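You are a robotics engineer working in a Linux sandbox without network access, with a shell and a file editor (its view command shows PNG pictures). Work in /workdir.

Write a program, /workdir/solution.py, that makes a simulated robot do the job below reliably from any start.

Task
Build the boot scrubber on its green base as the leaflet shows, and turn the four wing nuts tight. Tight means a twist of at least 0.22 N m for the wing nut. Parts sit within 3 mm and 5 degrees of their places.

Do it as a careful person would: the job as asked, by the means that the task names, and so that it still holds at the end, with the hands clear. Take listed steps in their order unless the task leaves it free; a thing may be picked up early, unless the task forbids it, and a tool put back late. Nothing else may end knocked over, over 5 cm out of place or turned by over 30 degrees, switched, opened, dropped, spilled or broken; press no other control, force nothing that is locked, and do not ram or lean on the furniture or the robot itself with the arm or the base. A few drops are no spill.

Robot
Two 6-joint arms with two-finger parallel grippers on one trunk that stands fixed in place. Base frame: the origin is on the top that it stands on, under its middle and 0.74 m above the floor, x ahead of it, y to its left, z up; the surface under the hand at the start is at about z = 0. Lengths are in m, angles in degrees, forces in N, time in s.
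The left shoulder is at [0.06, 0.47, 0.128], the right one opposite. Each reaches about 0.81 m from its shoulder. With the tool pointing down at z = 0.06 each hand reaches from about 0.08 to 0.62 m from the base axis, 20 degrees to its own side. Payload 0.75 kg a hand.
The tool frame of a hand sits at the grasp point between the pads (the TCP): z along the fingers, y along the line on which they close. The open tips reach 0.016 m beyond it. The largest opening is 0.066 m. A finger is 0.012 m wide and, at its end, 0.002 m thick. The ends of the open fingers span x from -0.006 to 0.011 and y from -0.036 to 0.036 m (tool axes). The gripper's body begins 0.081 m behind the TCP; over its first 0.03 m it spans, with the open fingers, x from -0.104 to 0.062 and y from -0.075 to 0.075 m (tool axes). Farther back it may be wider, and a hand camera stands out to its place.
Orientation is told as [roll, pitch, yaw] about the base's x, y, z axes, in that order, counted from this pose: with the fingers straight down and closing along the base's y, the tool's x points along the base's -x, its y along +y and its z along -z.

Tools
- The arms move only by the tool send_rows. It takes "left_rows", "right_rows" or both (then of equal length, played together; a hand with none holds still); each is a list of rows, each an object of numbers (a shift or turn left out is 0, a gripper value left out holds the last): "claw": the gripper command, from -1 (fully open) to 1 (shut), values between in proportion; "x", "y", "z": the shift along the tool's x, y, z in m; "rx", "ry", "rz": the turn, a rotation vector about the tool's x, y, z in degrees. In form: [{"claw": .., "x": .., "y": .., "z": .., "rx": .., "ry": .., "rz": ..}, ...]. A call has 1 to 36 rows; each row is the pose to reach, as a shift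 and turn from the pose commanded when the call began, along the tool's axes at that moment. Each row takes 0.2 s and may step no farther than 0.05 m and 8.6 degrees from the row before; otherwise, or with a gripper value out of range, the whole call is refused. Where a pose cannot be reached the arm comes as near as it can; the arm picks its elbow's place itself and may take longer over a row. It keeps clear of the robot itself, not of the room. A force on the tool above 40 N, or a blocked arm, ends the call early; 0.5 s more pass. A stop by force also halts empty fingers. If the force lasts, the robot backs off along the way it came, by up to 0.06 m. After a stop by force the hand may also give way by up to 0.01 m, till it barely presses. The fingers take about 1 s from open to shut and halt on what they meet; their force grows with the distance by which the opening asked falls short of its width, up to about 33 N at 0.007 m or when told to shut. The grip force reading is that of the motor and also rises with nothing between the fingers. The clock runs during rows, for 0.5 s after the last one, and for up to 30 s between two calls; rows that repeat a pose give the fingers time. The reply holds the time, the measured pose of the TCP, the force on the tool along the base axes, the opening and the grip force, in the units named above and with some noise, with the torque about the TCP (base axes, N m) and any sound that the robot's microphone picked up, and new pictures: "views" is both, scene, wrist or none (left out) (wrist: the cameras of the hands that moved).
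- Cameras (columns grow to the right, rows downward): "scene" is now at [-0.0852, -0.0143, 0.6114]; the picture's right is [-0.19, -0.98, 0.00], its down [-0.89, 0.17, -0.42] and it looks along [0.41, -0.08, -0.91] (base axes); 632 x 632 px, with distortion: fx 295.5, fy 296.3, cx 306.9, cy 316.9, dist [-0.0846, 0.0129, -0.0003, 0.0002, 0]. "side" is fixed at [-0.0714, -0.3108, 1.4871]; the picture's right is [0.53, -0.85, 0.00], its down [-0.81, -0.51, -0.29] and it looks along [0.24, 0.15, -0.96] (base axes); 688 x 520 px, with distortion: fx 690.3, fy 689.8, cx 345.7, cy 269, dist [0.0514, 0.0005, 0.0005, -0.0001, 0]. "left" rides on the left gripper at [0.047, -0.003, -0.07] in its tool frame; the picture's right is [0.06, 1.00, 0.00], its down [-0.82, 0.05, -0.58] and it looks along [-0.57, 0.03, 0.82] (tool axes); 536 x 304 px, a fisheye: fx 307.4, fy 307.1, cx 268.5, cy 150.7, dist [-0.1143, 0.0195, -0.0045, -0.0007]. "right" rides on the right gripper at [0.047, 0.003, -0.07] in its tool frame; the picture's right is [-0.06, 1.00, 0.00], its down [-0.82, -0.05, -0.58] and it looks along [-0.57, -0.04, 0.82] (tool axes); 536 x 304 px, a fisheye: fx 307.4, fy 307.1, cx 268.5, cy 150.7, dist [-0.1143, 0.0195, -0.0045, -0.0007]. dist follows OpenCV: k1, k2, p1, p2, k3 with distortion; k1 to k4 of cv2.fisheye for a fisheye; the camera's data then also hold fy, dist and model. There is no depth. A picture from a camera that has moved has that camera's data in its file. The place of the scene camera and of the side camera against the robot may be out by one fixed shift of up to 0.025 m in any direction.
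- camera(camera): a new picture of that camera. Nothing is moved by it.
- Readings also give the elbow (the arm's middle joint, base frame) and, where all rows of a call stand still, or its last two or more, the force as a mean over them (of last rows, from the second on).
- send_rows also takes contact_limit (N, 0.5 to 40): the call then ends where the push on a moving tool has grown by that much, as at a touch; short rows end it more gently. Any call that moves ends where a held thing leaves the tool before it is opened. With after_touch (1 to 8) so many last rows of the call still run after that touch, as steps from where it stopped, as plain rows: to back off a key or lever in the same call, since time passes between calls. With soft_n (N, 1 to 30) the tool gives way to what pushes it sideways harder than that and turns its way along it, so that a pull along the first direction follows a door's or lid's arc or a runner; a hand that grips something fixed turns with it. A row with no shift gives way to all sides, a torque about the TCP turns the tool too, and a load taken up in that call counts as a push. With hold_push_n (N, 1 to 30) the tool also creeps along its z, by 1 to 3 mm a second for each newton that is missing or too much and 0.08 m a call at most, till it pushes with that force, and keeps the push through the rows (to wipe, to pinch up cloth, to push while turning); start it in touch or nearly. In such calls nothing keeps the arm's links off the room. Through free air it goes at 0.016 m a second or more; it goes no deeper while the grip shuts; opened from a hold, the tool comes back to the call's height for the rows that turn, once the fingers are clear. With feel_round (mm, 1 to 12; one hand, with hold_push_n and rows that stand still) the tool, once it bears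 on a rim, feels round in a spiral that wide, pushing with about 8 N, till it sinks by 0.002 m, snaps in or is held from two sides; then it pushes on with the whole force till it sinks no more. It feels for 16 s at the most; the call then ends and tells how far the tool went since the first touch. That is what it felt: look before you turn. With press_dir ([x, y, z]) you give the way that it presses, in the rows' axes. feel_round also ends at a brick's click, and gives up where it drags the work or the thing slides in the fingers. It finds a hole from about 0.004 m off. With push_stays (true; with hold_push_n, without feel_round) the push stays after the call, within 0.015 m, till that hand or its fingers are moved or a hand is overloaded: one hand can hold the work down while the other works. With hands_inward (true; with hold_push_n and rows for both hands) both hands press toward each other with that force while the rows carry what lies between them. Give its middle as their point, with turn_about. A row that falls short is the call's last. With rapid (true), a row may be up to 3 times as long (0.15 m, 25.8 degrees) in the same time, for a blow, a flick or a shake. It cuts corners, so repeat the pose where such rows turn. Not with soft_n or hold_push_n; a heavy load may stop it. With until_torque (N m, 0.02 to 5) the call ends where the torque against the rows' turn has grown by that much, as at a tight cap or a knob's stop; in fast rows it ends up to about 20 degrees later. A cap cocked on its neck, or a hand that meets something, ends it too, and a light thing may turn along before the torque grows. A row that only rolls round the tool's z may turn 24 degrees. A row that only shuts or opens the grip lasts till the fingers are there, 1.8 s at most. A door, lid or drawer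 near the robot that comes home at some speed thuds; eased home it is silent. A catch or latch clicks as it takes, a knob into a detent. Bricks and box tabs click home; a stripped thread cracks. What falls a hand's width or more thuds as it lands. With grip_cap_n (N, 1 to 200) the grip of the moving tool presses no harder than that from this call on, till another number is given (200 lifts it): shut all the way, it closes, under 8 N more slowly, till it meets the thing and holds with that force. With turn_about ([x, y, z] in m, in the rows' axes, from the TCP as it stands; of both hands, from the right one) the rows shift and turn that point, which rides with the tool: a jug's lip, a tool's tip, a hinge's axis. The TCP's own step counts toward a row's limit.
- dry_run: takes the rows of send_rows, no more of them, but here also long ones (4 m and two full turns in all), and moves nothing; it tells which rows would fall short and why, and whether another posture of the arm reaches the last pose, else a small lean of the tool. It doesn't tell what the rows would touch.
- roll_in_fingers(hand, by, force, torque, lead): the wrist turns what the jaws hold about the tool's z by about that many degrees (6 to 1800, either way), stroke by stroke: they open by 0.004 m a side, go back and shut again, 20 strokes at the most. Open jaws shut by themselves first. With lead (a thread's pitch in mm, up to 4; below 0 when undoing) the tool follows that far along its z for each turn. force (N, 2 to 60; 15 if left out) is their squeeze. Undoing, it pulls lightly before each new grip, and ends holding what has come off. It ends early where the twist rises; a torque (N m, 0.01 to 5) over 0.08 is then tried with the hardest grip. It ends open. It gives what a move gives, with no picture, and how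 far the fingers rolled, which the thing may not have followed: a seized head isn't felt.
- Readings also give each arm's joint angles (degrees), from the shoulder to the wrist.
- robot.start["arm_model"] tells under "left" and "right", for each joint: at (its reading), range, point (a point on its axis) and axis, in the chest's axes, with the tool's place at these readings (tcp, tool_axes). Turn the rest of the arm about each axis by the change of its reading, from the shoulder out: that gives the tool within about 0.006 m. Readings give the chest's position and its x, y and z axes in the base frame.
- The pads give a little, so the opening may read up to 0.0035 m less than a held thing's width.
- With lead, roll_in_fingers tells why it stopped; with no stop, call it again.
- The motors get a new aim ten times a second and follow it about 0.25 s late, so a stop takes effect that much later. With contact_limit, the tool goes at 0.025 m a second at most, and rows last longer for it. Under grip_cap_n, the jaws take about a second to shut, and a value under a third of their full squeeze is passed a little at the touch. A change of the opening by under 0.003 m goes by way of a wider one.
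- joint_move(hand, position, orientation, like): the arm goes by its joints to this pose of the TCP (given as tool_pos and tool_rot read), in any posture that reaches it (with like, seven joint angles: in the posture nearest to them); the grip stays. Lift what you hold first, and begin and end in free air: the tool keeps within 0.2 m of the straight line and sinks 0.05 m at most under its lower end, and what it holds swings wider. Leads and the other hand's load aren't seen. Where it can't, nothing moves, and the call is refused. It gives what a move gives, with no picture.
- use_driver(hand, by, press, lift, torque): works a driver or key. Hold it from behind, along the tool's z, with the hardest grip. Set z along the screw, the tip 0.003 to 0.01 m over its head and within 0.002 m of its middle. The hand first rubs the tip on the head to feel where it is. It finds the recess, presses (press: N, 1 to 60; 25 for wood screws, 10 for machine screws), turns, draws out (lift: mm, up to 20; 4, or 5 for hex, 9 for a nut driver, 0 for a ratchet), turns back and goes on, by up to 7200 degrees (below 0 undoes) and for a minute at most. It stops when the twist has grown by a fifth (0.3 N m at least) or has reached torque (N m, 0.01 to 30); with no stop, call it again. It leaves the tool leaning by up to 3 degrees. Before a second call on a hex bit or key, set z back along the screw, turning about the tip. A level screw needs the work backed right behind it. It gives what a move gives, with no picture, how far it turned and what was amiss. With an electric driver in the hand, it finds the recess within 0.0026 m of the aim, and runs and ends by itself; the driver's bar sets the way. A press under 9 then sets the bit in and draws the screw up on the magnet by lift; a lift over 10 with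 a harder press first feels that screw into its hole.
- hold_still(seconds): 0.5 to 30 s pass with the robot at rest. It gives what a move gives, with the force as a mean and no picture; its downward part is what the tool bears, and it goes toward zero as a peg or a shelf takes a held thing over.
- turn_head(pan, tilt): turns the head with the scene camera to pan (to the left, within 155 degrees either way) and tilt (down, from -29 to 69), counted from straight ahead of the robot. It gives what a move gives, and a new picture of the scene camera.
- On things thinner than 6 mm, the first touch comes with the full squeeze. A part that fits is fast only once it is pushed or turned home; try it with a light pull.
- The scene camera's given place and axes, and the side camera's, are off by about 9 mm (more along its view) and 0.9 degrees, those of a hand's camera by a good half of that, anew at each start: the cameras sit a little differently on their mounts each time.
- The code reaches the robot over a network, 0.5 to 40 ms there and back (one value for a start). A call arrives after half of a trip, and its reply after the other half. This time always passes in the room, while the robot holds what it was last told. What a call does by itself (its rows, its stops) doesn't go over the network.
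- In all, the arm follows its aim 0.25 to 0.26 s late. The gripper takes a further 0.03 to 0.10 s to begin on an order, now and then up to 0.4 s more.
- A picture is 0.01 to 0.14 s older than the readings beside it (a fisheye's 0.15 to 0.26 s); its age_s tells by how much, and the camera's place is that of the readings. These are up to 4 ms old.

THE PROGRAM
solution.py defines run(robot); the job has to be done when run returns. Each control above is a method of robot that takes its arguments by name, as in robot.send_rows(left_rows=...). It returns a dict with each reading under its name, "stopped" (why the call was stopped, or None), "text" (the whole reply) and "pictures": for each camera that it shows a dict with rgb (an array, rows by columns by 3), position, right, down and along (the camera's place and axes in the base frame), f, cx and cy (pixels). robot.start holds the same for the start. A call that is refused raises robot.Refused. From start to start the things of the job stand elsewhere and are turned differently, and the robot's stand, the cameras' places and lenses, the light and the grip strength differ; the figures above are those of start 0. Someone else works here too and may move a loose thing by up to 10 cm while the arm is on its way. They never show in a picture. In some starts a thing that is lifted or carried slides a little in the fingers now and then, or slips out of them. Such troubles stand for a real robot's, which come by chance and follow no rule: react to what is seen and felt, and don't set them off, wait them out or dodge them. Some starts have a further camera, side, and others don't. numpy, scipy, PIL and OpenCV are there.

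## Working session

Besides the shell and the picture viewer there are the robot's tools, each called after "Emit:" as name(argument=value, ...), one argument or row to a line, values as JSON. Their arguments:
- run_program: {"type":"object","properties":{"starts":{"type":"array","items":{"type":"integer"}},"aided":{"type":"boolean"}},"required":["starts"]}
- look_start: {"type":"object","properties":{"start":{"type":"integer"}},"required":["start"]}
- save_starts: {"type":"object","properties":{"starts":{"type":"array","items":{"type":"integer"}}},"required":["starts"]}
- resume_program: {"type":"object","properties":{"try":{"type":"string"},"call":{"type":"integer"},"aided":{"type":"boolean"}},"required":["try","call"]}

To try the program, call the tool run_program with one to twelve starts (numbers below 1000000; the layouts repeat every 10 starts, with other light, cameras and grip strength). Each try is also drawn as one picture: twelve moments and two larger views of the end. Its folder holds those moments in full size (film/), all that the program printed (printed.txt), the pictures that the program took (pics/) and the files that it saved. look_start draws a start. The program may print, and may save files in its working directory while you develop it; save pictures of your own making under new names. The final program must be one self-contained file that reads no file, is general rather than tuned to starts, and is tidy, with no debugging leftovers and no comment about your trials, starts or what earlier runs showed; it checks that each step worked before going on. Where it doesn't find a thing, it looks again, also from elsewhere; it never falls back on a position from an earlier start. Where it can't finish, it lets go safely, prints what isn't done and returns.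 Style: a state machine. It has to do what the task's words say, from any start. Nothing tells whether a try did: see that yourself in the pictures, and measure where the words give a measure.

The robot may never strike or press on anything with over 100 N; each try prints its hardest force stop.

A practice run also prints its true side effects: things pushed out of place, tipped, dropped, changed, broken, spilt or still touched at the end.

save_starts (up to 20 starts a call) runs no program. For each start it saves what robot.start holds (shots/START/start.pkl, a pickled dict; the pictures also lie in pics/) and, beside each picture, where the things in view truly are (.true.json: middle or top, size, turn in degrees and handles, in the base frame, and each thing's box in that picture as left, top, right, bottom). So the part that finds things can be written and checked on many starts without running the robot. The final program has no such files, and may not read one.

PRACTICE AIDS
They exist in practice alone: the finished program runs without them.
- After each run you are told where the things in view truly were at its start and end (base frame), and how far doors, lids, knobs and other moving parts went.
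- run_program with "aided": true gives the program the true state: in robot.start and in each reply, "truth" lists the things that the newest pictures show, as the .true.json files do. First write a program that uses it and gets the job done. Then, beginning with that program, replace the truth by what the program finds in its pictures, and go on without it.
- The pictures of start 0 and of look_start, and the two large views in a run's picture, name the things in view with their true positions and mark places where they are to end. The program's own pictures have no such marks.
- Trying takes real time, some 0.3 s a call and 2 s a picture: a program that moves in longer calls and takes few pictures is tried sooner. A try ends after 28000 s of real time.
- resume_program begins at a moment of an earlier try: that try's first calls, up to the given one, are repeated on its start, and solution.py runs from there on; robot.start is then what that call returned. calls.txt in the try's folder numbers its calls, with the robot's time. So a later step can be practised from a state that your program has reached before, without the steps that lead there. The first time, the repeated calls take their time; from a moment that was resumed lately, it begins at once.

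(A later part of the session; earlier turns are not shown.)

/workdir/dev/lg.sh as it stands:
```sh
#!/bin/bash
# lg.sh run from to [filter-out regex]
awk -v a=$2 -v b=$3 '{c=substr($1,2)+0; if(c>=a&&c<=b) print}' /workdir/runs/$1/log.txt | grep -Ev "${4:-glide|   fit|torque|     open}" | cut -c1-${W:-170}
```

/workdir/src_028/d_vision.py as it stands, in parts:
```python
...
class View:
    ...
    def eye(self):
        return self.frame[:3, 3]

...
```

View /workdir/v/a.jpg

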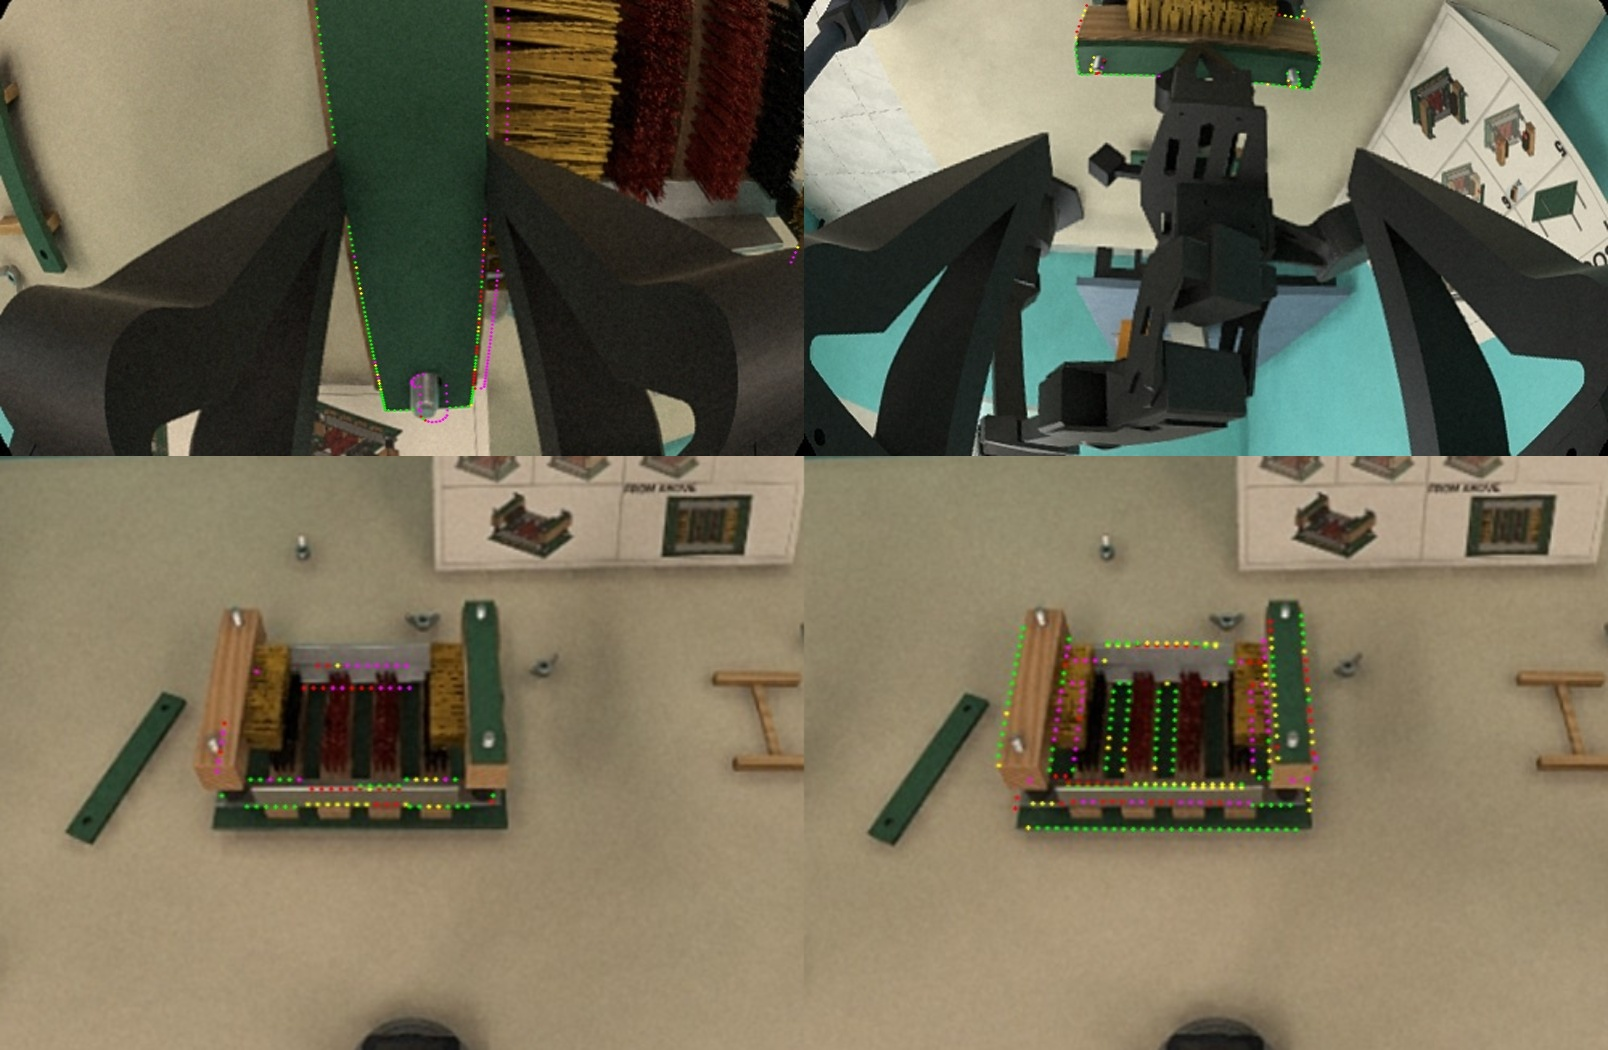

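```bash
cd /workdir; cat src/j_cell.py
```

```text
# ---------------------------------------------------------------- both arms and the head at the bench

SIDE_PANS, SURVEY_TILT = (-38, 38), 55
SLIP = 10 * DEG
PATCHES = np.array(list(itertools.product((0.16, 0.36, 0.56), np.arange(-0.6, 0.61, 0.2), [0.0])))
REGION = [lathe(0, 0, [(115, 0), (115, 20)], WOOD, 8)]


def pointing(position, heading, tilt=0.0):
    """A tool pose whose camera looks toward the heading, with the fingers leaning that way by the tilt."""
    return pose(position, turn(Z * heading) @ turn(-Y * tilt) @ DOWN)


def backed_off(tool, distance=0.055):
    return tool @ pose(-Z * distance)


def rocked(tool, angle):
    """The pose turned about the line between the fingertips, as a held part may turn."""
    return tool @ pose(PAD, turn(Y * angle)) @ pose(-PAD)


def whitener(covariance, shift, tilt):
    """Weights for a measured pose, with the least doubt that its covariance does not show."""
    return np.linalg.inv(np.linalg.cholesky(covariance + np.diag(np.repeat([shift, tilt], 3) ** 2)))


class Cell:
    def __init__(self, robot):
        self.robot, self.bench = robot, Bench()
        self.arms = [Arm(robot, side) for side in SHOULDERS]
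        self.held, self.patches = {}, []

    def other(self, arm):
        return self.arms[arm is self.arms[0]]

    def moving_bodies(self, arm, joints, opening=None):
        bodies = arm.bodies(joints, opening)[3:]
        if arm in self.held:
            part, in_hand = self.held[arm]
            tool = tool_pose(arm.side, joints)
            bodies += [Body(part.solids, rocked(tool, slip) @ in_hand) for slip in (-SLIP, SLIP)]
        return bodies

    def obstacles(self, arm, without=None):
        """What the arm has to keep clear of. The table lies no higher than the part that is to be taken."""
        level = 0 if without is None else min(without.corners()[:, 2].min(), 0)
        without = self.held[arm][0] if arm in self.held else without
        return self.bench.bodies(without) + ROOM + [Body(TABLE_TOP, pose(Z * level))] + arm.bodies()[:1]

    def lift_off(self, arm):
        """Lifts the held part off the table, and away from an arm's foot if it lies close to one."""
        part, in_hand = self.held[arm]
        lifted = raised(backed_off(arm.tool, 0.05), 0.015)
        away = np.concatenate([part.corners() - shoulder for shoulder in SHOULDERS.values()]) * (1, 1, 0)
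        away = away[norm(away).argmin()]
        slanting = pose(unit(away) * 0.035) @ lifted
        if norm(away) < 0.135 and arm.reaches(slanting):
            crowd = Crowd(self.bench.bodies(part))
            if all(crowd.clearance([Body(part.solids, tool @ in_hand), *finger_bodies(tool, arm.opening)]) > 2 * MM
                   for tool in between(arm.tool, slanting, (0.2, 0.4, 0.6, 0.8))):
                lifted = slanting
        return arm.glide(lifted, 0.06)

    def route(self, arm, goal, opening=None):
        """Waypoints to the goal's joints that keep clear of everything, or None."""
        fixed, other = Crowd(self.obstacles(arm)), Crowd(self.other(arm).bodies())

        def room(joints):
            bodies = self.moving_bodies(arm, joints, opening)
            return min(fixed.clearance(bodies, 0.012), other.clearance(bodies, 0.03) - 0.018)

        def clear(start, end):
            fractions = np.linspace(0, 1, int(abs(end - start)[:3].max() / (3 * DEG)
                                              + abs(end - start)[3:].max() / (20 * DEG)) + 3)[1:]
            return all(room(start + (end - start) * fraction) >= least for fraction in fractions)

        def lifted(joints, height, reach):
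            tool = tool_pose(arm.side, joints)
            outward = (tool[:3, 3] - SHOULDERS[arm.side]) * (1, 1, 0)
            spot = SHOULDERS[arm.side] * (1, 1, 0) + unit(outward) * min(norm(outward), reach)
            joints = joints_for(arm.side, pose(spot + Z * max(height, tool[2, 3]), tool[:3, :3]))
            return np.clip(joints - arm.offsets, LOWEST, HIGHEST) + arm.offsets

        def ways_up(end):
            """Clear ways up from an end; if need be, the whole arm is first raised and turned aside."""
            for first in [[]] + [[end + np.array([waist, -12, 0, 0, 0, 0]) * DEG] for waist in (0, 8, -8)]:
                for height, reach in ((0.22, 0.5), (0.27, 0.4), (0.27, 0.28)):
                    way = first + [lifted([end, *first][-1], height, reach)]
                    if not np.isnan(way).any() and all(map(clear, [end] + way, way)):
                        yield way

        for wanted in (0.011, 0.005) if not np.isnan(goal).any() else ():
            least = min(wanted, room(arm.joints) - MM, max(room(goal) - MM, 2 * MM))
            if room(goal) < least:
                break
            if clear(arm.joints, goal):
                return [goal]
            for up, down in itertools.product(*(itertools.islice(ways_up(end), 3) for end in (arm.joints, goal))):
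                if clear(up[-1], down[-1]):
                    return up + down[::-1] + [goal]
        return None

    def travel(self, arm, tool, opening=None):
        goal = joints_for(arm.side, tool)
        if not arm.reaches(tool, 0):
            raise Setback("a pose is out of reach")
        route = self.route(arm, goal, opening)
        if route is None and not self.is_parked(self.other(arm)):
            self.park(self.other(arm))
            route = self.route(arm, goal, opening)
        if route is None:
            raise Setback("no clear way for the %s arm" % arm.side)
        if arm.swing(route, opening=opening):
            raise Setback("the %s arm was stopped on its way" % arm.side)

    def rest_pose(self, arm, variant=0):
        outward = np.sign(SHOULDERS[arm.side][1])
        heading, reach = ((95, 0.25), (15, 0.22))[variant]
        spot = SHOULDERS[arm.side] * (1, 1, 0) + turn(Z * outward * heading * DEG) @ X * reach
        return pointing(spot + Z * (0.2, 0.27)[variant], outward * heading * DEG)

    def is_parked(self, arm, variant=0):
        return norm(arm.tool[:3, 3] - self.rest_pose(arm, variant)[:3, 3]) < 0.04

    def park(self, arm, variant=0):
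        if not self.is_parked(arm, variant):
            route = self.route(arm, joints_for(arm.side, self.rest_pose(arm, variant)))
            if route is None or arm.swing(route):
                raise Setback("the %s arm cannot get out of the way" % arm.side)

    def head_view(self, pan, tilt=SURVEY_TILT):
        view = View(self.robot.turn_head(pan=pan, tilt=tilt)["pictures"]["scene"])
        view.screens = [body for arm in self.arms for body in arm.bodies()]
        return view

    def lose(self, arm):
        """Notes that the held part is left where it is: it may have fallen there, and lie in any way."""
        part, in_hand = self.held.pop(arm)
        part.frame, part.astray, arm.load = flattened(arm.tool @ in_hand), True, 0.0
        self.bench.upset.add(part.kind)

    def withdraw(self, arm):
        """Loosens the fingers unless they carry a part, and raises the hand out of whatever it is near."""
        if arm in self.held and (arm.opening < EMPTY or not arm.shut):
            self.lose(arm)
        if arm not in self.held and arm.opening < WIDE_OPEN - 0.012:
            arm.set_opening(arm.opening + 0.008)
        for _ in range(9):
            if Crowd(self.obstacles(arm)).clearance(self.moving_bodies(arm, arm.joints)) > 0.015:
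                break
            ways = (raised(arm.tool, 0.02), backed_off(arm.tool, 0.02), arm.leaned(raised(arm.tool, 0.02)))
            way = next(filter(arm.reaches, ways), None)
            if way is None:
                break
            before = arm.tool
            arm.glide(way, 0.03, free=False, contact_limit=22)
            if arm in self.held and norm(gap(arm.tool, before)[:3]) < 0.01:
                self.lose(arm)
                arm.set_opening(arm.opening + 0.008)

    def follow_base(self, variant=0):
        """Parks the arms and finds the base anew with the head. Returns the picture."""
        for arm in self.arms:
            self.park(arm, variant)
        view = self.head_view(0)
        if not any(self.bench.track_base(view, reach) for reach in (0.06, 0.15)):
            raise Setback("the base is lost")
        return view

    def survey(self, variant=0):
        """Looks over the whole table with the head."""
        views = [self.follow_base(variant)] + [self.head_view(pan) for pan in SIDE_PANS]
        for view in views:
            self.bench.place_head(view)
        if not self.bench.leaflet:
            self.bench.find_leaflet(views)
        self.bench.take_stock(views)

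    def arms_near(self, point):
        return sorted(self.arms, key=lambda arm: norm(SHOULDERS[arm.side] - point))

    def views_around(self, spot):
        """Up to four pictures of a place, from different sides."""
        region, views, tried = Body(REGION, pose(spot * (1, 1, 0))), [], []
        for arm in np.repeat(self.arms_near(spot), 2):
            self.park(self.other(arm))
            if self.go_and_see(arm, region, [region], (0.3, 0.36, 0.44), (48, 62, 76), tried=tried, apart=0.6):
                views.append(arm.look())
                views[-1].screens += self.other(arm).bodies() + arm.bodies()[:1]
                tried.append(arm.tool)
        return views

    def comb_table(self, kinds):
        """Goes on looking over the table, patch by patch, with the hands' cameras till a part of the kinds shows."""
        self.patches = self.patches or sorted(PATCHES, key=lambda patch: -norm(patch - self.bench.base.frame[:3, 3]))
        while self.patches and not any(map(self.bench.loose, kinds)):
            patch = self.patches.pop()
            arm = self.arms_near(patch)[0]
            crowd = Crowd(self.obstacles(arm))
            tools = [tool for tool in self.viewpoints(arm, patch, (0.3, 0.36), (75, 60, 45), range(-90, 91, 30), 25 * DEG)
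                     if crowd.clearance(self.moving_bodies(arm, joints_for(arm.side, tool), WIDE_OPEN), 0.04) >= 0.04]
            if tools:
                try:
                    self.travel(arm, tools[len(tools) // 6], WIDE_OPEN)
                except Setback:
                    continue
                view = arm.look()
                view.screens += self.other(arm).bodies() + arm.bodies()[:1]
                self.bench.take_stock([view], whole_table=False)

    def viewpoints(self, arm, target, distances, elevations, headings, sight=27 * DEG):
        """Reachable tool poses whose camera sees the target; headings count from the arm's own."""
        outward = target - SHOULDERS[arm.side]
        for distance, elevation, heading in itertools.product(distances, elevations, headings):
            tool = pointing((0, 0, 0), np.arctan2(outward[1], outward[0]) + heading * DEG,
                            (90 - elevation) * DEG - sight)
            tool[:3, 3] = target - carry(tool, arm.mount[:3, 3] + distance * (turn(-Y * sight) @ Z))
            if arm.reaches(tool, 7 * DEG):
                yield tool

    def go_and_see(self, arm, body, scene, distances, elevations, keep_off=(), then=None, also=np.zeros((0, 3)),
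                   tried=(), apart=0.35):
        """Takes the hand's camera to where it sees as much of the body's outline as it can."""
        corners = np.r_[body.corners(), also]
        target = (corners.min(0) + corners.max(0)) / 2
        tools = [tool for sight in (18, 31)
                 for tool in self.viewpoints(arm, target, distances, elevations, range(-120, 121, 24), sight * DEG)]
        promises = []
        for tool in tools + [arm.tool]:
            view = arm.imagine(tool)
            pixels = view.project(corners)
            fresh = all(norm(unit(view.eye - target) - unit(carry(old, arm.mount[:3, 3]) - target)) > apart
                        for old in tried)
            if fresh and view.shows(pixels, 14).all():
                delay = arm.effort(tool) + (0 if then is None else arm.effort(tool, joints_for(arm.side, then)))
                promises.append((np.sqrt(norm(np.ptp(pixels, axis=0))) * np.exp(-delay / 30), tool))
        fixed, moving = Crowd(self.obstacles(arm)), Crowd(keep_off)
        merits = []
        for promise, tool in sorted(promises, key=lambda pair: -pair[0]):
            bodies = self.moving_bodies(arm, joints_for(arm.side, tool), WIDE_OPEN)
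            if min(moving.clearance(bodies, 0.035) - 0.015, fixed.clearance(bodies, 0.02)) > 0.019:
                edges = Edges(arm.imagine(tool), body, scene, 8)
                merits.append((promise * (edges.weight.sum() / edges.whole) ** 2, tool))
                if len(merits) >= 16:
                    break
        for _, tool in sorted(merits, key=lambda pair: -pair[0])[:3]:
            if arm.effort(tool) < 0.01 and arm.opening > WIDE_OPEN - 3 * MM:
                return True
            route = self.route(arm, joints_for(arm.side, tool), WIDE_OPEN)
            if route is not None:
                return not arm.swing(route, opening=WIDE_OPEN)
        return False

    def sight_fingers(self, arm):
        """Finds where the hand's camera sits by looking at its own fingertips. True if they were seen."""
        sightings = []
        for opening in (0.008, 0.036, WIDE_OPEN):
            arm.send([arm.aim] * 3, opening)
            view = arm.look()
            view.frame, view.screens = arm.given_mount, []
            tips = finger_bodies(pose(), arm.opening, FINGER_TIPS)
            sightings += [(view, tip, tips) for tip in tips]
        nudge = best_nudge(sightings, view.frame, (0.012, 0.012, 0.018, 0, 0, 0), (0.7 * MM, 0.7 * MM, 2 * MM, 1, 1, 1))
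        belief = Belief([view for view, _, _ in sightings[::2]], np.array([4, 4, 8]) * MM, 0.45 * DEG)
        belief.apply(gap(inverse(nudge @ view.frame) @ view.frame, pose()))
        if share(fit(sightings, [belief], (7, 5, 4, 3, 2, 2))) < 0.35:
            return False
        arm.mount = view.frame
        arm.finger_sighting = view.frame, whitener(belief.covariance, 0.15 * MM, 0.05 * DEG)
        return True

    def sight_base(self, arm):
        """Measures the hand's camera against the base, for the adjustment. True if the fit is beyond doubt."""
        base, view = self.bench.base, arm.look()
        starts = [view.frame]
        yaws = yaw_of(base.frame) + np.arange(-16, 17, 1) * DEG
        score, frame = Ground([view], base.frame[:3, 3], 0.35).best(BASE_PATTERN, FEET, yaws=yaws)
        if score > 0.3:
            starts.insert(len(arm.base_sightings) >= 2, base.frame @ inverse(frame) @ view.frame)
        steps = [np.zeros(6), *np.r_[np.eye(6), -np.eye(6)] * np.repeat([0.02, 4 * DEG], 3)]
        best = (0.0, None)
        for step, start in itertools.product(steps, starts):
            view.frame = nudged(base.frame, step) @ inverse(base.frame) @ start
            view.screens = finger_bodies(view.frame @ inverse(arm.mount), arm.opening)
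            belief = Belief([view] + view.screens, 0.03, 5 * DEG)
            support = share(fit([(view, base, self.bench.bodies())], [belief], (14, 10, 6, 4, 3, 2)))
            if support > best[0]:
                weights = whitener(belief.covariance, 0.3 * MM, 0.05 * DEG)
                best = support, (arm.reading, inverse(base.frame) @ view.frame, weights)
            if support > 0.8:
                break
        if best[0] > 0.7:
            arm.base_sightings.append(best[1])
        return best[0] > 0.7

    def adjust(self):
        """Finds the joints' offsets, the cameras' mounts and the base's place that suit all sightings."""
        base = self.bench.base
        guess = np.r_[base.frame[:2, 3], FEET, yaw_of(base.frame)]

        def misfit(values):
            terms = [(values[:4] - guess) / (0.03, 0.03, 0.7 * MM, 3 * DEG)]
            for arm, (offsets, shift) in zip(self.arms, values[4:].reshape(2, 2, 6)):
                mount, weights = arm.finger_sighting
                terms += [offsets / (np.repeat([1.5, 4.5], 3) * DEG), weights @ shift]
                for reading, seen, weights in arm.base_sightings:
                    camera = tool_pose(arm.side, reading + offsets) @ mount @ nudged(pose(), shift)
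                    terms.append(weights @ gap(inverse(flat_pose(*values[:4]) @ seen) @ camera, pose()))
            return np.concatenate(terms)

        start = np.r_[guess, np.concatenate([np.r_[arm.calibration, np.zeros(6)] for arm in self.arms])]
        best = least_squares(misfit, start, x_scale=MM, max_nfev=6)
        best = least_squares(misfit, best.x, x_scale=MM, max_nfev=6, loss="soft_l1", f_scale=2)
        moved = flat_pose(*best.x[:4]) @ inverse(base.frame)
        for body in self.bench.bodies():
            body.frame = moved @ body.frame
        for arm, (offsets, shift) in zip(self.arms, best.x[4:].reshape(2, 2, 6)):
            arm.calibration, arm.mount = offsets, arm.finger_sighting[0] @ nudged(pose(), shift)
        return np.sqrt(np.mean(best.fun ** 2))

    def calibrate(self, arm, wanted=5):
        """Looks at the base from postures that differ as much as they can."""
        target, arm.base_sightings = self.bench.base.frame[:3, 3] + Z * 0.04, []
        crowd = Crowd(self.obstacles(arm))
        tools = [tool for tool in self.viewpoints(arm, target, (0.29, 0.35), (48, 62, 76), range(-120, 121, 20))
                 if crowd.clearance(self.moving_bodies(arm, joints_for(arm.side, tool)), 0.05) >= 0.05]
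        postures = np.array([joints_for(arm.side, tool) for tool in tools]) * (2, 2, 2, 1, 1, 0.6)
        novelty = -norm(postures - postures.mean(0))
        for attempt in range(min(len(tools), 2 * wanted)):
            choice = novelty.argmax()
            distance = norm(postures - postures[choice])
            novelty = np.minimum(novelty, distance) if attempt else distance
            try:
                self.travel(arm, tools[choice])
            except Setback:
                continue
            if self.sight_base(arm):
                self.adjust()
            if len(arm.base_sightings) >= wanted:
                break
        self.park(arm)
        return len(arm.base_sightings) >= 3
```

```bash
cd /workdir; cat src/a_head.py | sed -n 14,84p; python3 - <<'EOF'
import pickle,glob,numpy as np
fs=sorted(glob.glob('/workdir/runs/028_start74/state_*.pkl'),key=lambda f:int(f.split('_')[-1][:-4]))
for f in fs[::3]+fs[-1:]:
    S=pickle.load(open(f,'rb')); R=S['base'][:3,:3]; print(S['calls'],'%.1e'%abs(R@R.T-np.eye(3)).max(),end='; ')
print()
for s in range(70,80):
    f=sorted(glob.glob('/workdir/runs/028_start%d/state_*.pkl'%s),key=lambda f:int(f.split('_')[-1][:-4]))[-1]
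    S=pickle.load(open(f,'rb')); R=S['base'][:3,:3]
    from scipy.spatial.transform import Rotation
    print(s,'%.1e'%abs(R@R.T-np.eye(3)).max(),(S['head'][0]*1e3).round(1),Rotation.from_matrix(S['head'][1]).as_rotvec(degrees=True).round(2))
EOF
grep find_base runs/028_start7*/log.txt | cut -c1-150
```

```text
MM = 0.001
DEG = np.pi / 180
X, Y, Z = np.eye(3)


# ---------------------------------------------------------------- poses (4 x 4 matrices)

def pose(position=(0, 0, 0), rotation=None):
    result = np.eye(4)
    result[:3, 3] = position
    if rotation is not None:
        result[:3, :3] = rotation
    return result


def turn(vector):
    """Rotation matrix of a rotation vector."""
    return cv2.Rodrigues(np.asarray(vector, float))[0]


def turn_vector(rotation):
    return Rotation.from_matrix(rotation[:3, :3]).as_rotvec()


def flat_pose(x, y, z, yaw):
    return pose((x, y, z), turn(Z * yaw))


def inverse(frame):
    return pose(-frame[:3, :3].T @ frame[:3, 3], frame[:3, :3].T)


def carry(frame, points):
    return np.asarray(points, float) @ frame[:3, :3].T + frame[:3, 3]


def nudged(frame, step):
    """The pose shifted by step[:3] and turned about its own origin by step[3:], in outer axes."""
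    return pose(frame[:3, 3] + step[:3], turn(step[3:]) @ frame[:3, :3])


def gap(frame, other):
    """The step that nudges `other` into `frame`."""
    return np.r_[frame[:3, 3] - other[:3, 3], turn_vector(frame[:3, :3] @ other[:3, :3].T)]


def raised(frame, height):
    return pose(Z * height) @ frame


def yaw_of(frame):
    return np.arctan2(frame[1, 0], frame[0, 0])


def flattened(frame):
    """The upright pose on the table below a pose."""
    return flat_pose(*frame[:2, 3], 0, yaw_of(frame))


def wrap(angle, period=2 * np.pi):
    return (angle + period / 2) % period - period / 2


def norm(vectors):
    return np.linalg.norm(vectors, axis=-1)


def unit(vectors):
    return vectors / np.maximum(norm(vectors), 1e-12)[..., None]


56 2.4e-13; 165 7.4e-13; 261 2.2e-12; 357 6.0e-11; 452 6.0e-11; 549 1.8e-10; 659 1.6e-09; 756 4.4e-08; 809 1.2e-06; 922 3.2e-05; 1066 9.6e-05; 1331 2.6e-03; 1402 2.3e-02; 1408 2.3e-02; 1408 2.3e-02; 
70 4.3e-09 [-46.   -1.6   6.2] [ 0.79  0.8  -0.06]
71 2.6e-08 [ -6.9 -18.6  -4.2] [-0.31 -0.31  0.16]
72 1.1e-06 [  2.1 -12.3 -10.3] [ 0.81  0.1  -0.99]
73 6.4e-07 [-16.7   4.5 -21.1] [0.19 1.13 0.73]
74 2.3e-02 [-14.4  16.    5.2] [1.19 1.89 0.7 ]
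75 7.9e-09 [ 4.  -9.5 -1.6] [ 0.7  -0.09  0.62]
76 8.1e-09 [-11.3   1.8   0.4] [-0.66  0.13 -0.14]
77 7.9e-07 [  4.7 -22.   -2.4] [ 0.1  -0.36 -0.11]
78 3.8e-09 [-4.  -9.8 -7.3] [1.31 0.14 0.77]
79 8.4e-07 [-14.5  -9.8 -26.7] [ 0.17  0.49 -0.46]
runs/028_start70/log.txt:[19 32 c7]    fit d019_0_find_base.jpg 143/165 | 14.1 -4.0 -14.3 0.7 0.8 0.5
runs/028_start71/log.txt:[21 42 c7]    fit d021_0_find_base.jpg 196/218 | -2.1 -1.1 5.1 -0.3 -0.3 1.1
runs/028_start72/log.txt:[21 42 c7]    fit d021_0_find_base.jpg 158/187 | 0.0 6.1 3.8 0.6 0.8 -0.2
runs/028_start73/log.txt:[21 41 c7]    fit d021_0_find_base.jpg 174/196 | -13.8 -10.3 20.6 0.5 0.2 1.1
runs/028_start74/log.txt:[20 40 c7]    fit d020_0_find_base.jpg 115/169 | 9.1 8.1 -13.1 1.1 1.2 0.9
runs/028_start75/log.txt:[21 43 c7]    fit d021_0_find_base.jpg 162/186 | 5.3 3.1 -3.5 -0.4 0.7 0.9
runs/028_start76/log.txt:[21 42 c7]    fit d021_0_find_base.jpg 186/209 | -1.9 4.9 4.5 0.2 -0.7 -0.1
runs/028_start77/log.txt:[19 32 c7]    fit d019_0_find_base.jpg 150/177 | 2.6 0.3 0.5 -0.2 0.1 -0.1
runs/028_start78/log.txt:[19 33 c7]    fit d019_0_find_base.jpg 141/166 | 5.3 -1.6 -1.0 -0.3 1.3 0.7
runs/028_start79/log.txt:[19 34 c7]    fit d019_0_find_base.jpg 148/171 | -14.8 1.1 25.7 0.7 0.2 0.3
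```

```bash
cd /workdir; cat src/d_vision.py
```

```text
# ---------------------------------------------------------------- pictures and model fitting

TONES = np.array([(0.33, 0.33, 0.33), (1.0, -1.0, 0.0), (0.5, 0.5, -1.0)], np.float32)


class View:
    """A picture with its lens and the best known pose of its camera."""

    def __init__(self, picture, frame=None):
        self.rgb = np.asarray(picture["rgb"], np.uint8)
        self.tones = cv2.transform(cv2.GaussianBlur(self.rgb.astype(np.float32), (0, 0), 0.7), TONES)
        self.focal = np.array([picture["f"], picture.get("fy", picture["f"])])
        self.centre = np.array([picture["cx"], picture["cy"]])
        self.dist = np.asarray(picture.get("dist", np.zeros(5)), float)
        self.fisheye = picture.get("model") == "fisheye"
        axes = np.array([picture["right"], picture["down"], picture["along"]], float).T
        self.given = pose(picture["position"], Rotation.from_matrix(axes).as_matrix())
        self.frame = self.given if frame is None else frame
        self.screens = []

    @property
    def eye(self):
        return self.frame[:3, 3]

    def project(self, points):
        local = carry(inverse(self.frame), points)
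        if self.fisheye:
            off_axis = np.maximum(norm(local[..., :2]), 1e-9)
            angle = np.arctan2(off_axis, local[..., 2])
            bent = angle * np.polyval(np.r_[self.dist[3::-1], 1], np.minimum(angle, 1.3) ** 2)
            plane = local[..., :2] * (bent / off_axis)[..., None]
        else:
            k1, k2, p1, p2, k3 = self.dist
            x, y = np.moveaxis(local[..., :2] / np.maximum(local[..., 2:], 1e-3), -1, 0)
            r2 = np.minimum(x * x + y * y, 3.0)
            scale = 1 + r2 * (k1 + r2 * (k2 + r2 * k3))
            plane = np.stack([x * scale + 2 * p1 * x * y + p2 * (r2 + 2 * x * x),
                              y * scale + 2 * p2 * x * y + p1 * (r2 + 2 * y * y)], -1)
        return plane * self.focal + self.centre

    def rays(self, pixels):
        plane = ((np.asarray(pixels, float) - self.centre) / self.focal).reshape(-1, 1, 2)
        undistort = cv2.fisheye.undistortPoints if self.fisheye else cv2.undistortPoints
        plane = undistort(plane, np.eye(3), self.dist).reshape(-1, 2)
        return unit(np.c_[plane, np.ones(len(plane))]) @ self.frame[:3, :3].T

    def on_level(self, pixels, height):
        rays = self.rays(pixels)
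        return self.eye + rays * ((height - self.eye[2]) / np.minimum(rays[:, 2:], -1e-3))

    def shows(self, pixels, margin=3):
        size = np.array(self.rgb.shape[1::-1]) - 1
        inside = ((pixels >= margin) & (pixels <= size - margin)).all(-1)
        return inside & (norm(pixels - self.centre) < 285) if self.fisheye else inside

    def sample(self, image, pixels):
        grid = np.asarray(pixels, np.float32).reshape(len(pixels), -1, 2)
        values = cv2.remap(image, grid, None, cv2.INTER_LINEAR, borderMode=cv2.BORDER_REPLICATE)
        return values.reshape(pixels.shape[:-1] + image.shape[2:])

    def silhouette(self, bodies, grow=0):
        mask = np.zeros(self.rgb.shape[:2], np.uint8)
        for body in bodies:
            for solid in body.solids:
                points = carry(body.frame, solid.wire)
                points = points[unit(points - self.eye) @ self.frame[:3, 2] > 0.3]
                if len(points) > 2:
                    cv2.fillConvexPoly(mask, cv2.convexHull(self.project(points).round().astype(np.int32)), 1)
        return cv2.dilate(mask, np.ones((2 * grow + 1, 2 * grow + 1), np.uint8)) > 0

    def labels(self):
        """Each pixel's material, judged by its colour against that of the table around it."""
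        logs = np.log(cv2.GaussianBlur(self.rgb.astype(np.float32), (0, 0), 0.8) + 12)
        tint = cv2.transform(logs, np.array([(1 / 3, 1 / 3, 1 / 3), (1, -1, 0), (0, 1, -1)], np.float32))
        small = cv2.resize(tint, None, fx=0.25, fy=0.25, interpolation=cv2.INTER_AREA)
        pixels = np.indices(small.shape[:2])[::-1].reshape(2, -1).T * 4 + 1.5
        seen = (on_table(self.on_level(pixels, 0)) & self.shows(pixels)).reshape(small.shape[:2])
        pale = small[seen & (abs(small - (5.2, 0.05, 0.16)) < (0.8, 0.14, 0.13)).all(-1)]
        table = np.broadcast_to(commonest(pale) if len(pale) else (5.2, 0.05, 0.16), small.shape)
        for _ in range(3):
            plain = (seen & (abs(small - table) < (0.5, 0.045, 0.028)).all(-1)).astype(np.float32)[..., None]
            weight = cv2.GaussianBlur(plain, (0, 0), 10)[..., None]
            table = (cv2.GaussianBlur(small * plain, (0, 0), 10) + 1e-3 * table) / (weight + 1e-3)
        light, reddish, yellowish = np.moveaxis(tint - cv2.resize(table, tint.shape[1::-1]), -1, 0)
        rules = ((RED, (reddish > 0.33) & (yellowish < 0.3)),
                 (YELLOW, (yellowish > 0.33) & (reddish > -0.05)),
                 (GREEN, (reddish < -0.2) & (yellowish > -0.1) & (light < -0.3)),
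                 (BLACK, (light < -1.05) | ((light < -0.6) & (yellowish < -0.04))),
                 (WOOD, (reddish > 0.065) & (yellowish > 0.065)),
                 (STEEL, (yellowish < -0.04) & (reddish + yellowish < -0.11)),
                 (PAPER, yellowish < -0.035),
                 (TABLE, (abs(reddish + 0.03) < 0.1) & (yellowish < 0.065) & (light > -0.6)))
        return np.select([rule for _, rule in rules], [name for name, _ in rules], CLUTTER).astype(np.uint8)


def on_table(points):
    return (points[..., 0] > 0.03) & (points[..., 0] < 0.72) & (abs(points[..., 1]) < 0.74)


def commonest(tints):
    """The middle of the densest cluster of hues."""
    counts, *bins = np.histogram2d(tints[:, 1], tints[:, 2], 50, ((-0.15, 0.35),) * 2)
    peak = np.unravel_index(ndimage.gaussian_filter(counts, 1.5).argmax(), counts.shape)
    distance = norm(tints[:, 1:] - (bins[0][peak[0]], bins[1][peak[1]]))
    return np.median(tints[distance <= distance.min() + 0.03], 0)


class Edges:
    """Points on a body's visible outline, with the colour step expected across each."""

    def __init__(self, view, body, scene, spacing=4.0, clearance=3.0):
        self.view, self.body = view, body
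        ends, inner, material = body.outline(view.eye)
        ends_seen = view.project(carry(body.frame, ends))
        length = np.minimum(norm(ends_seen[:, 1] - ends_seen[:, 0]), 600) / spacing
        count = np.maximum(np.round(length), 1).astype(int)
        edge = np.repeat(np.arange(len(ends)), count)
        along = (np.arange(len(edge)) - np.repeat(np.cumsum(count) - count, count) + 0.5) / count[edge]
        run = ends[edge, 1] - ends[edge, 0]
        points = ends[edge, 0] + run * along[:, None]
        pixels = view.project(carry(body.frame, points))
        tangent = unit(view.project(carry(body.frame, points + unit(run) * 1e-4)) - pixels)
        inward = view.project(carry(body.frame, points + unit(inner[edge] - points) * 1e-4)) - pixels
        normal = tangent[:, ::-1] * (1, -1)
        normal *= -np.sign((normal * inward).sum(1))[:, None]
        self.points, self.pixels, self.normal = points, pixels, normal
        self.weight, self.inside = np.minimum(length / count, 1)[edge], material[edge]
        self.outside = np.full(len(edge), TABLE)
        self.whole = self.weight.sum()
        self.keep(view.shows(pixels) & (self.weight > 0.02))
        if len(self.points):
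            self.drop_hidden(list(scene) + view.screens, clearance)

    def keep(self, chosen):
        for name in ("points", "pixels", "normal", "weight", "inside", "outside"):
            setattr(self, name, getattr(self, name)[chosen])

    def drop_hidden(self, scene, clearance):
        view = self.view
        distance = norm(carry(self.body.frame, self.points) - view.eye)
        offsets = np.array([-clearance, -0.3, 1.5, clearance])[:, None, None]
        rays = view.rays(self.pixels + offsets * self.normal)
        depth, material = (a.reshape(4, -1) for a in cast(scene, view.eye, rays))
        covered = (depth < distance - 4 * MM) & (material != self.inside)
        self.outside = material[2]
        self.keep(~covered.any(0) & (material[1] == self.inside) & (depth[1] > distance - 12 * MM)
                  & (material[2] != self.inside) & (material[2:] != CLUTTER).all(0))

    def response(self, pixels):
        """How well the picture steps as expected at pixels of shape (edge points, any, 2)."""
        view, normal = self.view, self.normal[:, None]
        side = normal[..., ::-1] * (1.2, -1.2)
        step = sum(view.sample(view.tones, pixels + shift - normal * 0.8)
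                   - view.sample(view.tones, pixels + shift + normal * 0.8) for shift in (-side, 0, side)) / 3
        size = norm(step)
        expected = unit((COLOURS[self.inside] - COLOURS[self.outside]) @ TONES.T)
        agreement = np.maximum((step * expected[:, None]).sum(-1) / np.maximum(size, 1e-6), 0) ** 2
        mirror = (self.inside >= STEEL) | (self.outside >= STEEL)
        return size * np.where(mirror[:, None], 0.7, agreement)

    def search(self, reach):
        """The best step across each edge point: its offset in pixels and the trust in it."""
        offsets = np.arange(-reach - 0.5, reach + 0.6, 0.5)
        score = self.response(self.pixels[:, None] + offsets[:, None] * self.normal[:, None])
        left, middle, right = score[:, :-2], score[:, 1:-1], score[:, 2:]
        peaks = np.where((middle >= left) & (middle > right), middle, 0)
        best = (np.sqrt(peaks) * np.exp(-0.5 * (offsets[1:-1] / reach) ** 2)).argmax(1)
        rows = np.arange(len(best))
        left, middle, right, peak = (a[rows, best] for a in (left, middle, right, peaks))
        fraction = np.clip(0.5 * (right - left) / np.maximum(2 * middle - left - right, 1e-6), -0.5, 0.5)
        return offsets[1:-1][best] + 0.5 * fraction, np.clip((peak - 3) / 12, 0, 1)

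    def slopes(self):
        """How far each point moves across its edge in the picture per metre of shift."""
        world = carry(self.body.frame, self.points)
        moved = self.view.project(world[:, None] + np.eye(3) * 1e-5) - self.view.project(world)[:, None]
        return (moved * self.normal[:, None]).sum(-1) / 1e-5


class Belief:
    """A pose to be fitted, shared by views or bodies and tied to where it is believed to be.

    The doubt is given along and about the axes of `pivot`, a pose that rides with the owners."""

    def __init__(self, owners, shift, tilt, pivot=None):
        self.owners = owners
        pivot = owners[0].frame if pivot is None else pivot
        self.start = self.pivot = pose(pivot[:3, 3], turn(turn_vector(pivot)))
        self.sigma = np.r_[np.broadcast_to(shift, 3), np.broadcast_to(tilt, 3)]
        self.covariance = np.diag(self.sigma ** 2)

    def strain(self):
        return gap(inverse(self.start) @ self.pivot, pose()) / self.sigma

    def apply(self, step):
        moved = self.pivot @ nudged(pose(), step)
        for owner in self.owners:
            owner.frame = moved @ inverse(self.pivot) @ owner.frame
        self.pivot = moved


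def fit(sightings, beliefs, reaches=(6, 3, 2)):
    """Moves the believed poses till the outlines of (view, body, scene) lie on the pictures' edges.

    Returns, for each sighting, the length of outline that matched and the length looked for."""
    sigma = np.concatenate([belief.sigma for belief in beliefs])
    support = np.zeros((len(sightings), 2))
    for reach in reaches:
        found = []
        for index, sighting in enumerate(sightings):
            edges = Edges(*sighting)
            support[index] = 0, edges.weight.sum()
            if len(edges.points):
                offset, trust = edges.search(reach)
                found.append((index, edges, edges.pixels + offset[:, None] * edges.normal, trust, edges.slopes()))
        for scale in (reach / 2, reach / 3, reach / 4):
            matrix = np.eye(len(sigma))
            vector = -np.concatenate([belief.strain() for belief in beliefs])
            for index, edges, target, trust, slopes in found:
                world = carry(edges.body.frame, edges.points)
                miss = ((target - edges.view.project(world)) * edges.normal).sum(1)
                jacobian = np.zeros((len(miss), len(sigma)))
                for i, belief in enumerate(beliefs):
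                    sign = (edges.body in belief.owners) - (edges.view in belief.owners)
                    if sign:
                        axes, lever = belief.pivot[:3, :3], np.cross(world - belief.pivot[:3, 3], slopes)
                        jacobian[:, 6 * i:6 * i + 6] = sign * np.c_[slopes @ axes, lever @ axes] * belief.sigma
                weight = edges.weight * trust / (1 + (miss / scale) ** 2) ** 2
                matrix += jacobian.T @ (jacobian * weight[:, None])
                vector += jacobian.T @ (weight * miss)
                support[index, 0] = edges.weight @ ((trust > 0.25) & (abs(miss) < 1))
            covariance = np.linalg.inv(matrix)
            step, covariance = covariance @ vector * sigma, covariance * np.outer(sigma, sigma)
            for i, belief in enumerate(beliefs):
                belief.apply(step[6 * i:6 * i + 6])
                belief.covariance = covariance[6 * i:6 * i + 6, 6 * i:6 * i + 6]
    return support


def best_nudge(sightings, pivot, spans, steps, telling=None):
    """Tries the sighted bodies at a grid of shifts and turns about the pivot. Returns the best such move.

    With a direction as `telling`, only the outline across it counts, and a move has to be clearly better."""
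    grid = np.array(list(itertools.product(*(np.arange(-round(span / step), round(span / step) + 1) * step
                                             for span, step in zip(spans, steps)))))
    moves = np.tile(np.eye(4), (len(grid), 1, 1))
    moves[:, :3, 3], moves[:, :3, :3] = grid[:, :3], Rotation.from_rotvec(grid[:, 3:]).as_matrix()
    moves = pivot @ moves @ inverse(pivot)
    score = -norm(grid / (np.array(spans) + 1e-6))
    for sighting in sightings:
        edges = Edges(*sighting, spacing=8 if telling is None else 3)
        if telling is not None and len(edges.points):
            slopes = edges.slopes()
            edges.keep(abs(slopes @ telling) > 0.3 * norm(slopes))
        world = carry(edges.body.frame, edges.points)
        for first in range(0, len(moves) if len(world) else 0, 1000):
            some = slice(first, first + 1000)
            points = np.einsum("mij,nj->nmi", moves[some, :3, :3], world) + moves[some, :3, 3]
            score[some] += edges.weight @ np.minimum(edges.response(edges.view.project(points)), 20)
    if telling is not None:
        score -= (0.2 * score + 40) * np.minimum(norm(grid) / (4 * MM), 1)
    return moves[score.argmax()]


def search_pose(sightings, pivot, spans, steps, telling=None):
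    body = sightings[0][1]
    body.frame = best_nudge(sightings, pivot, spans, steps, telling) @ body.frame


def camera_steps(sightings):
    """Steps from which to fit a hand's camera: none, and one to the best spot nearby if that is another."""
    shift = -best_nudge(sightings, pose(), (6 * MM, 6 * MM, 4 * MM, 0, 0, 0), (MM,) * 6)[:3, 3]
    return [np.zeros(6), np.r_[shift, 0, 0, 0]][:1 + (norm(shift) > 1.5 * MM)]


def register(view, landmarks, scene):
    """Fits a hand's camera to things of known place."""
    sightings, things = [(view, body, scene) for body in landmarks], [view, *view.screens]
    starts, trials = [thing.frame for thing in things], []
    for step in camera_steps(sightings):
        place(things, starts)
        belief = Belief(things, 1 * MM, 0.2 * DEG, pose(view.eye))
        belief.apply(step)
        trials.append((share(fit(sightings, [belief], (4, 3, 2))) - 0.04 * step.any(), [thing.frame for thing in things]))
    place(things, max(trials, key=lambda trial: trial[0])[1])


def place(things, frames):
    for thing, frame in zip(things, frames):
        thing.frame = frame


def share(support):
    """The part of the outline looked for that was found."""
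    return support[..., 0].sum() / (support[..., 1].sum() + 3)
```

```bash
cd /workdir; W=170 dev/lg.sh 028_start72 205 222 "register|measure_held" | cut -c1-190; echo ------; W=170 dev/lg.sh 028_start72 1008 1050 "register|measure_held" | cut -c1-190
```

```text
[206 492 c42]    fit d206_3_still_there.jpg 73/80 | 2.1 -0.2 -0.2 -0.0 0.0 -0.1
[206 492 c42]    agree 0.84 still_there
[206 492 c42]   still_there True
[207 494 c42]      glide l z 58.0 err [ 2.  -1.2  3.6 -0.2 -0.5  0. ] F [-2.4, 2.2, 1.4] o 41.6 
[208 496 c42]      glide l z 58.0 err [ 1.6 -0.7  3.4 -0.4 -0.5 -0. ] F [8.4, -4.0, -0.4] o 41.6 
[209 497 c42]      glide l z 58.0 err [ 0.1  0.6  3.2 -0.2 -0.2  0. ] F [4.2, -1.9, 0.1] o 41.6 
[210 501 c42]      glide l z 23.3 err [-0.3  1.9 -4.7  0.2  0.3  0.1] F [-5.6, 2.4, 1.0] o 41.6 
[211 502 c42]      glide l z 18.3 err [ 2.3 -0.3 -0.4 -0.  -0.3  0.1] F [2.3, -1.0, 1.3] o 41.6 
[212 504 c42]      glide l z 18.3 err [ 1.2 -0.6  2.8 -0.4 -0.5  0.1] F [10.3, -6.0, -0.2] o 41.6 
[213 505 c42]      glide l z 18.3 err [-0.5 -0.5  0.   0.2  0.2 -0.2] F [-9.1, 5.2, -0.9] o 41.6 
[214 506 c42]      open l 0.0 -> 27.1
[215 510 c42] !! send_rows stopped in row 11 (left hand): the force on the tool passed its limit at 40 N (the reading {} []
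[215 510 c42]      glide l z 82.9 err [-11.3   6.6 -25.6   2.6   4.5   0.2] F [-5.1, 2.2, -2.8] o 27.1 STOP
[215 510 c42] == lay_down
[219 528 c42]      glide l z 25.0 err [ 0.3  0.2  1.6 -0.4  0.  -0. ] F [-0.1, -0.9, 1.1] o 27.1 
[220 530 c42]      glide l z 19.0 err [ 0.8 -0.3  1.7 -0.2 -0.2  0. ] F [-0.4, 0.2, 4.4] o 27.1 
[221 531 c42]      open l 42.0 -> 41.9
[222 534 c42]      glide l z 74.5 err [ 0.7  1.6 -0.4  0.2 -0.1  0.2] F [0.8, 0.2, -2.9] o 41.9 
[222 534 c42] == choose
[222 534 c42] == inspect right black sole brush seat 0 tilt 0 at [140.   0.   0.] -90 to [ 309. -117.]
------
[1009 2330 c135]      glide r z 138.6 err [-1.5  0.9  1.   0.1  0.3 -0.1] F [-1.6, -4.0, -0.2] o 54.5 
[1010 2331 c135]      glide r z 138.6 err [-0.9  0.2  3.5  0.5 -0.1  0.1] F [2.7, 12.1, 2.3] o 54.5 
[1011 2333 c135]      glide r z 138.6 err [ 0.5  0.4 -0.6  0.2 -0.4  0. ] F [0.6, 5.0, 2.6] o 54.5 
[1012 2334 c135]      open r 0.0 -> 16.5
[1013 2342 c135]     torque 0.11 J6 88.9 z 7.5 o 16.2 F [3.0, 8.8, 1.0]
[1014 2343 c135]      open r 54.0 -> 54.5
[1015 2345 c135]      glide r z 154.0 err [ 0.9 -0.4  2.3 -0.1  0.  -0. ] F [4.9, 11.7, 3.4] o 54.5 
[1017 2350 c135]      glide r z 138.0 err [ 0.8 -1.   3.4  0.4 -0.2  0.1] F [0.2, 0.9, 2.0] o 54.5 
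[1018 2352 c135]      glide r z 138.0 err [ 0.4 -1.  -1.8 -0.6  0.2 -0. ] F [-3.5, -10.5, -2.5] o 54.5 
[1019 2353 c135]      glide r z 138.0 err [-0.7 -0.9  2.  -0.2  0.1 -0. ] F [0.4, 1.9, -0.4] o 54.5 
[1020 2354 c135]      open r 0.0 -> 16.2
[1021 2361 c135]     torque 0.13 J6 88.7 z 9.4 o 15.2 F [-4.8, -11.3, -0.2]
[1022 2362 c135]      open r 54.0 -> 54.5
[1023 2363 c135]      glide r z 153.3 err [ 0.7  0.7  1.9  0.3 -0.2 -0. ] F [4.2, 11.0, 2.6] o 54.5 
[1025 2368 c135]      glide r z 137.4 err [ 0.2  0.9 -2.7  0.   0.  -0. ] F [1.1, 3.4, 2.1] o 54.5 
[1026 2370 c135]      glide r z 137.4 err [ 0.6  0.1  2.4  0.1 -0.2 -0. ] F [1.4, 2.5, -1.4] o 54.5 
[1027 2371 c135]      open r 0.0 -> 0.0
[1028 2373 c135]      open r 54.0 -> 54.1
[1029 2374 c135]      glide r z 153.3 err [-0.6 -0.6  3.2  0.3 -0.   0.1] F [3.8, 10.7, 2.3] o 54.1 
[1031 2378 c135]      glide r z 137.5 err [-1.7 -0.1 -1.2 -0.1  0.2  0.3] F [-3.7, -10.5, -2.7] o 54.1 
[1032 2379 c135]      glide r z 137.5 err [ 0.1 -0.4 -0.7 -0.1  0.2  0.2] F [-2.8, -10.6, -2.0] o 54.1 
[1033 2380 c135]      open r 0.0 -> 35.0
[1033 2380 c135] SETBACK run_down Setback('the fingers did not close on the wing nut') 
[1033 2380 c135] == recover
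[1034 2381 c135]      open r 54.0 -> 54.1
[1035 2384 c135]      glide r z 156.0 err [ 0.3 -0.1  2.4  0.3 -0.1 -0.1] F [3.8, 11.1, 2.6] o 54.1 
[1036 2386 c135]      glide r z 178.4 err [-0.  -0.6  0.  -0.1  0.  -0.2] F [-4.9, -10.3, -2.7] o 54.1 
[1036 2386 c135] == choose
[1036 2386 c135] == review
[1042 2410 c137]    fit d1042_3_track_base.jpg 39/45 6/6 6/6 7/7 7/7 81/107 24/38 0/0 3/3 4/4 0/0 13/13 13/13 27/27 43/43 0/0 0/0 | -0.1 0.0 0.0 -0.0 -0.0 0.0
[1042 2410 c137]   track_base True [307.74 -48.06   2.15] 0.56
[1042 2410 c137] == look_at_seat
[1044 2425 c137]   go_and_see r True
[1045 2425 c137]    fit d1045_5_find_on_pegs.jpg 33/84 | -0.1 -0.0 -0.0 -0.1 -0.0 -1.0
[1045 2425 c137]    fit d1045_6_find_on_pegs.jpg 29/85 | -0.3 -0.0 0.2 -0.1 -0.3 -0.3
[1045 2425 c137]    fit d1045_7_find_on_pegs.jpg 24/73 | -0.2 0.2 0.0 -0.3 -0.2 -0.8
[1045 2425 c137]    fit d1045_8_find_on_pegs.jpg 24/58 | -0.1 0.2 0.0 -0.3 -0.1 -1.0
[1045 2425 c137]    fit d1045_9_find_on_pegs.jpg 30/63 | -0.0 0.0 -0.9 -0.0 0.1 0.4
[1045 2425 c137]    fit d1045_0_find_on_pegs.jpg 48/70 | 0.2 0.2 -0.3 -0.3 0.3 0.9
[1045 2425 c137]    fit d1045_1_find_on_pegs.jpg 33/84 | -0.1 -0.0 -0.0 -0.1 -0.0 -1.0
[1045 2425 c137]    fit d1045_2_find_on_pegs.jpg 29/85 | -0.3 -0.0 0.2 -0.1 -0.3 -0.3
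[1045 2425 c137]    fit d1045_3_find_on_pegs.jpg 24/69 | -0.1 0.2 0.1 -0.3 0.0 1.5
[1045 2425 c137]    fit d1045_4_find_on_pegs.jpg 24/58 | -0.1 0.2 0.0 -0.3 -0.1 -1.0
[1045 2425 c137]    fit d1045_5_find_on_pegs.jpg 27/58 | 0.0 0.1 -0.1 -0.2 0.1 1.8
[1045 2425 c137]    fit d1045_6_find_on_pegs.jpg 44/70 | 0.2 0.2 0.4 -0.2 0.3 1.0
[1045 2425 c137] == return_to_nut
[1046 2433 c137] == run_down
[1047 2434 c137]      open r 54.0 -> 54.1
[1048 2435 c137]      glide r z 152.4 err [-0.4 -0.1  1.1  0.3 -0.1  0.1] F [1.4, 2.2, 2.0] o 54.1 
[1050 2440 c138]      glide r z 136.3 err [-0.7  0.6  0.3  0.2  0.3 -0.3] F [-3.5, -8.4, -2.3] o 54.1 
```

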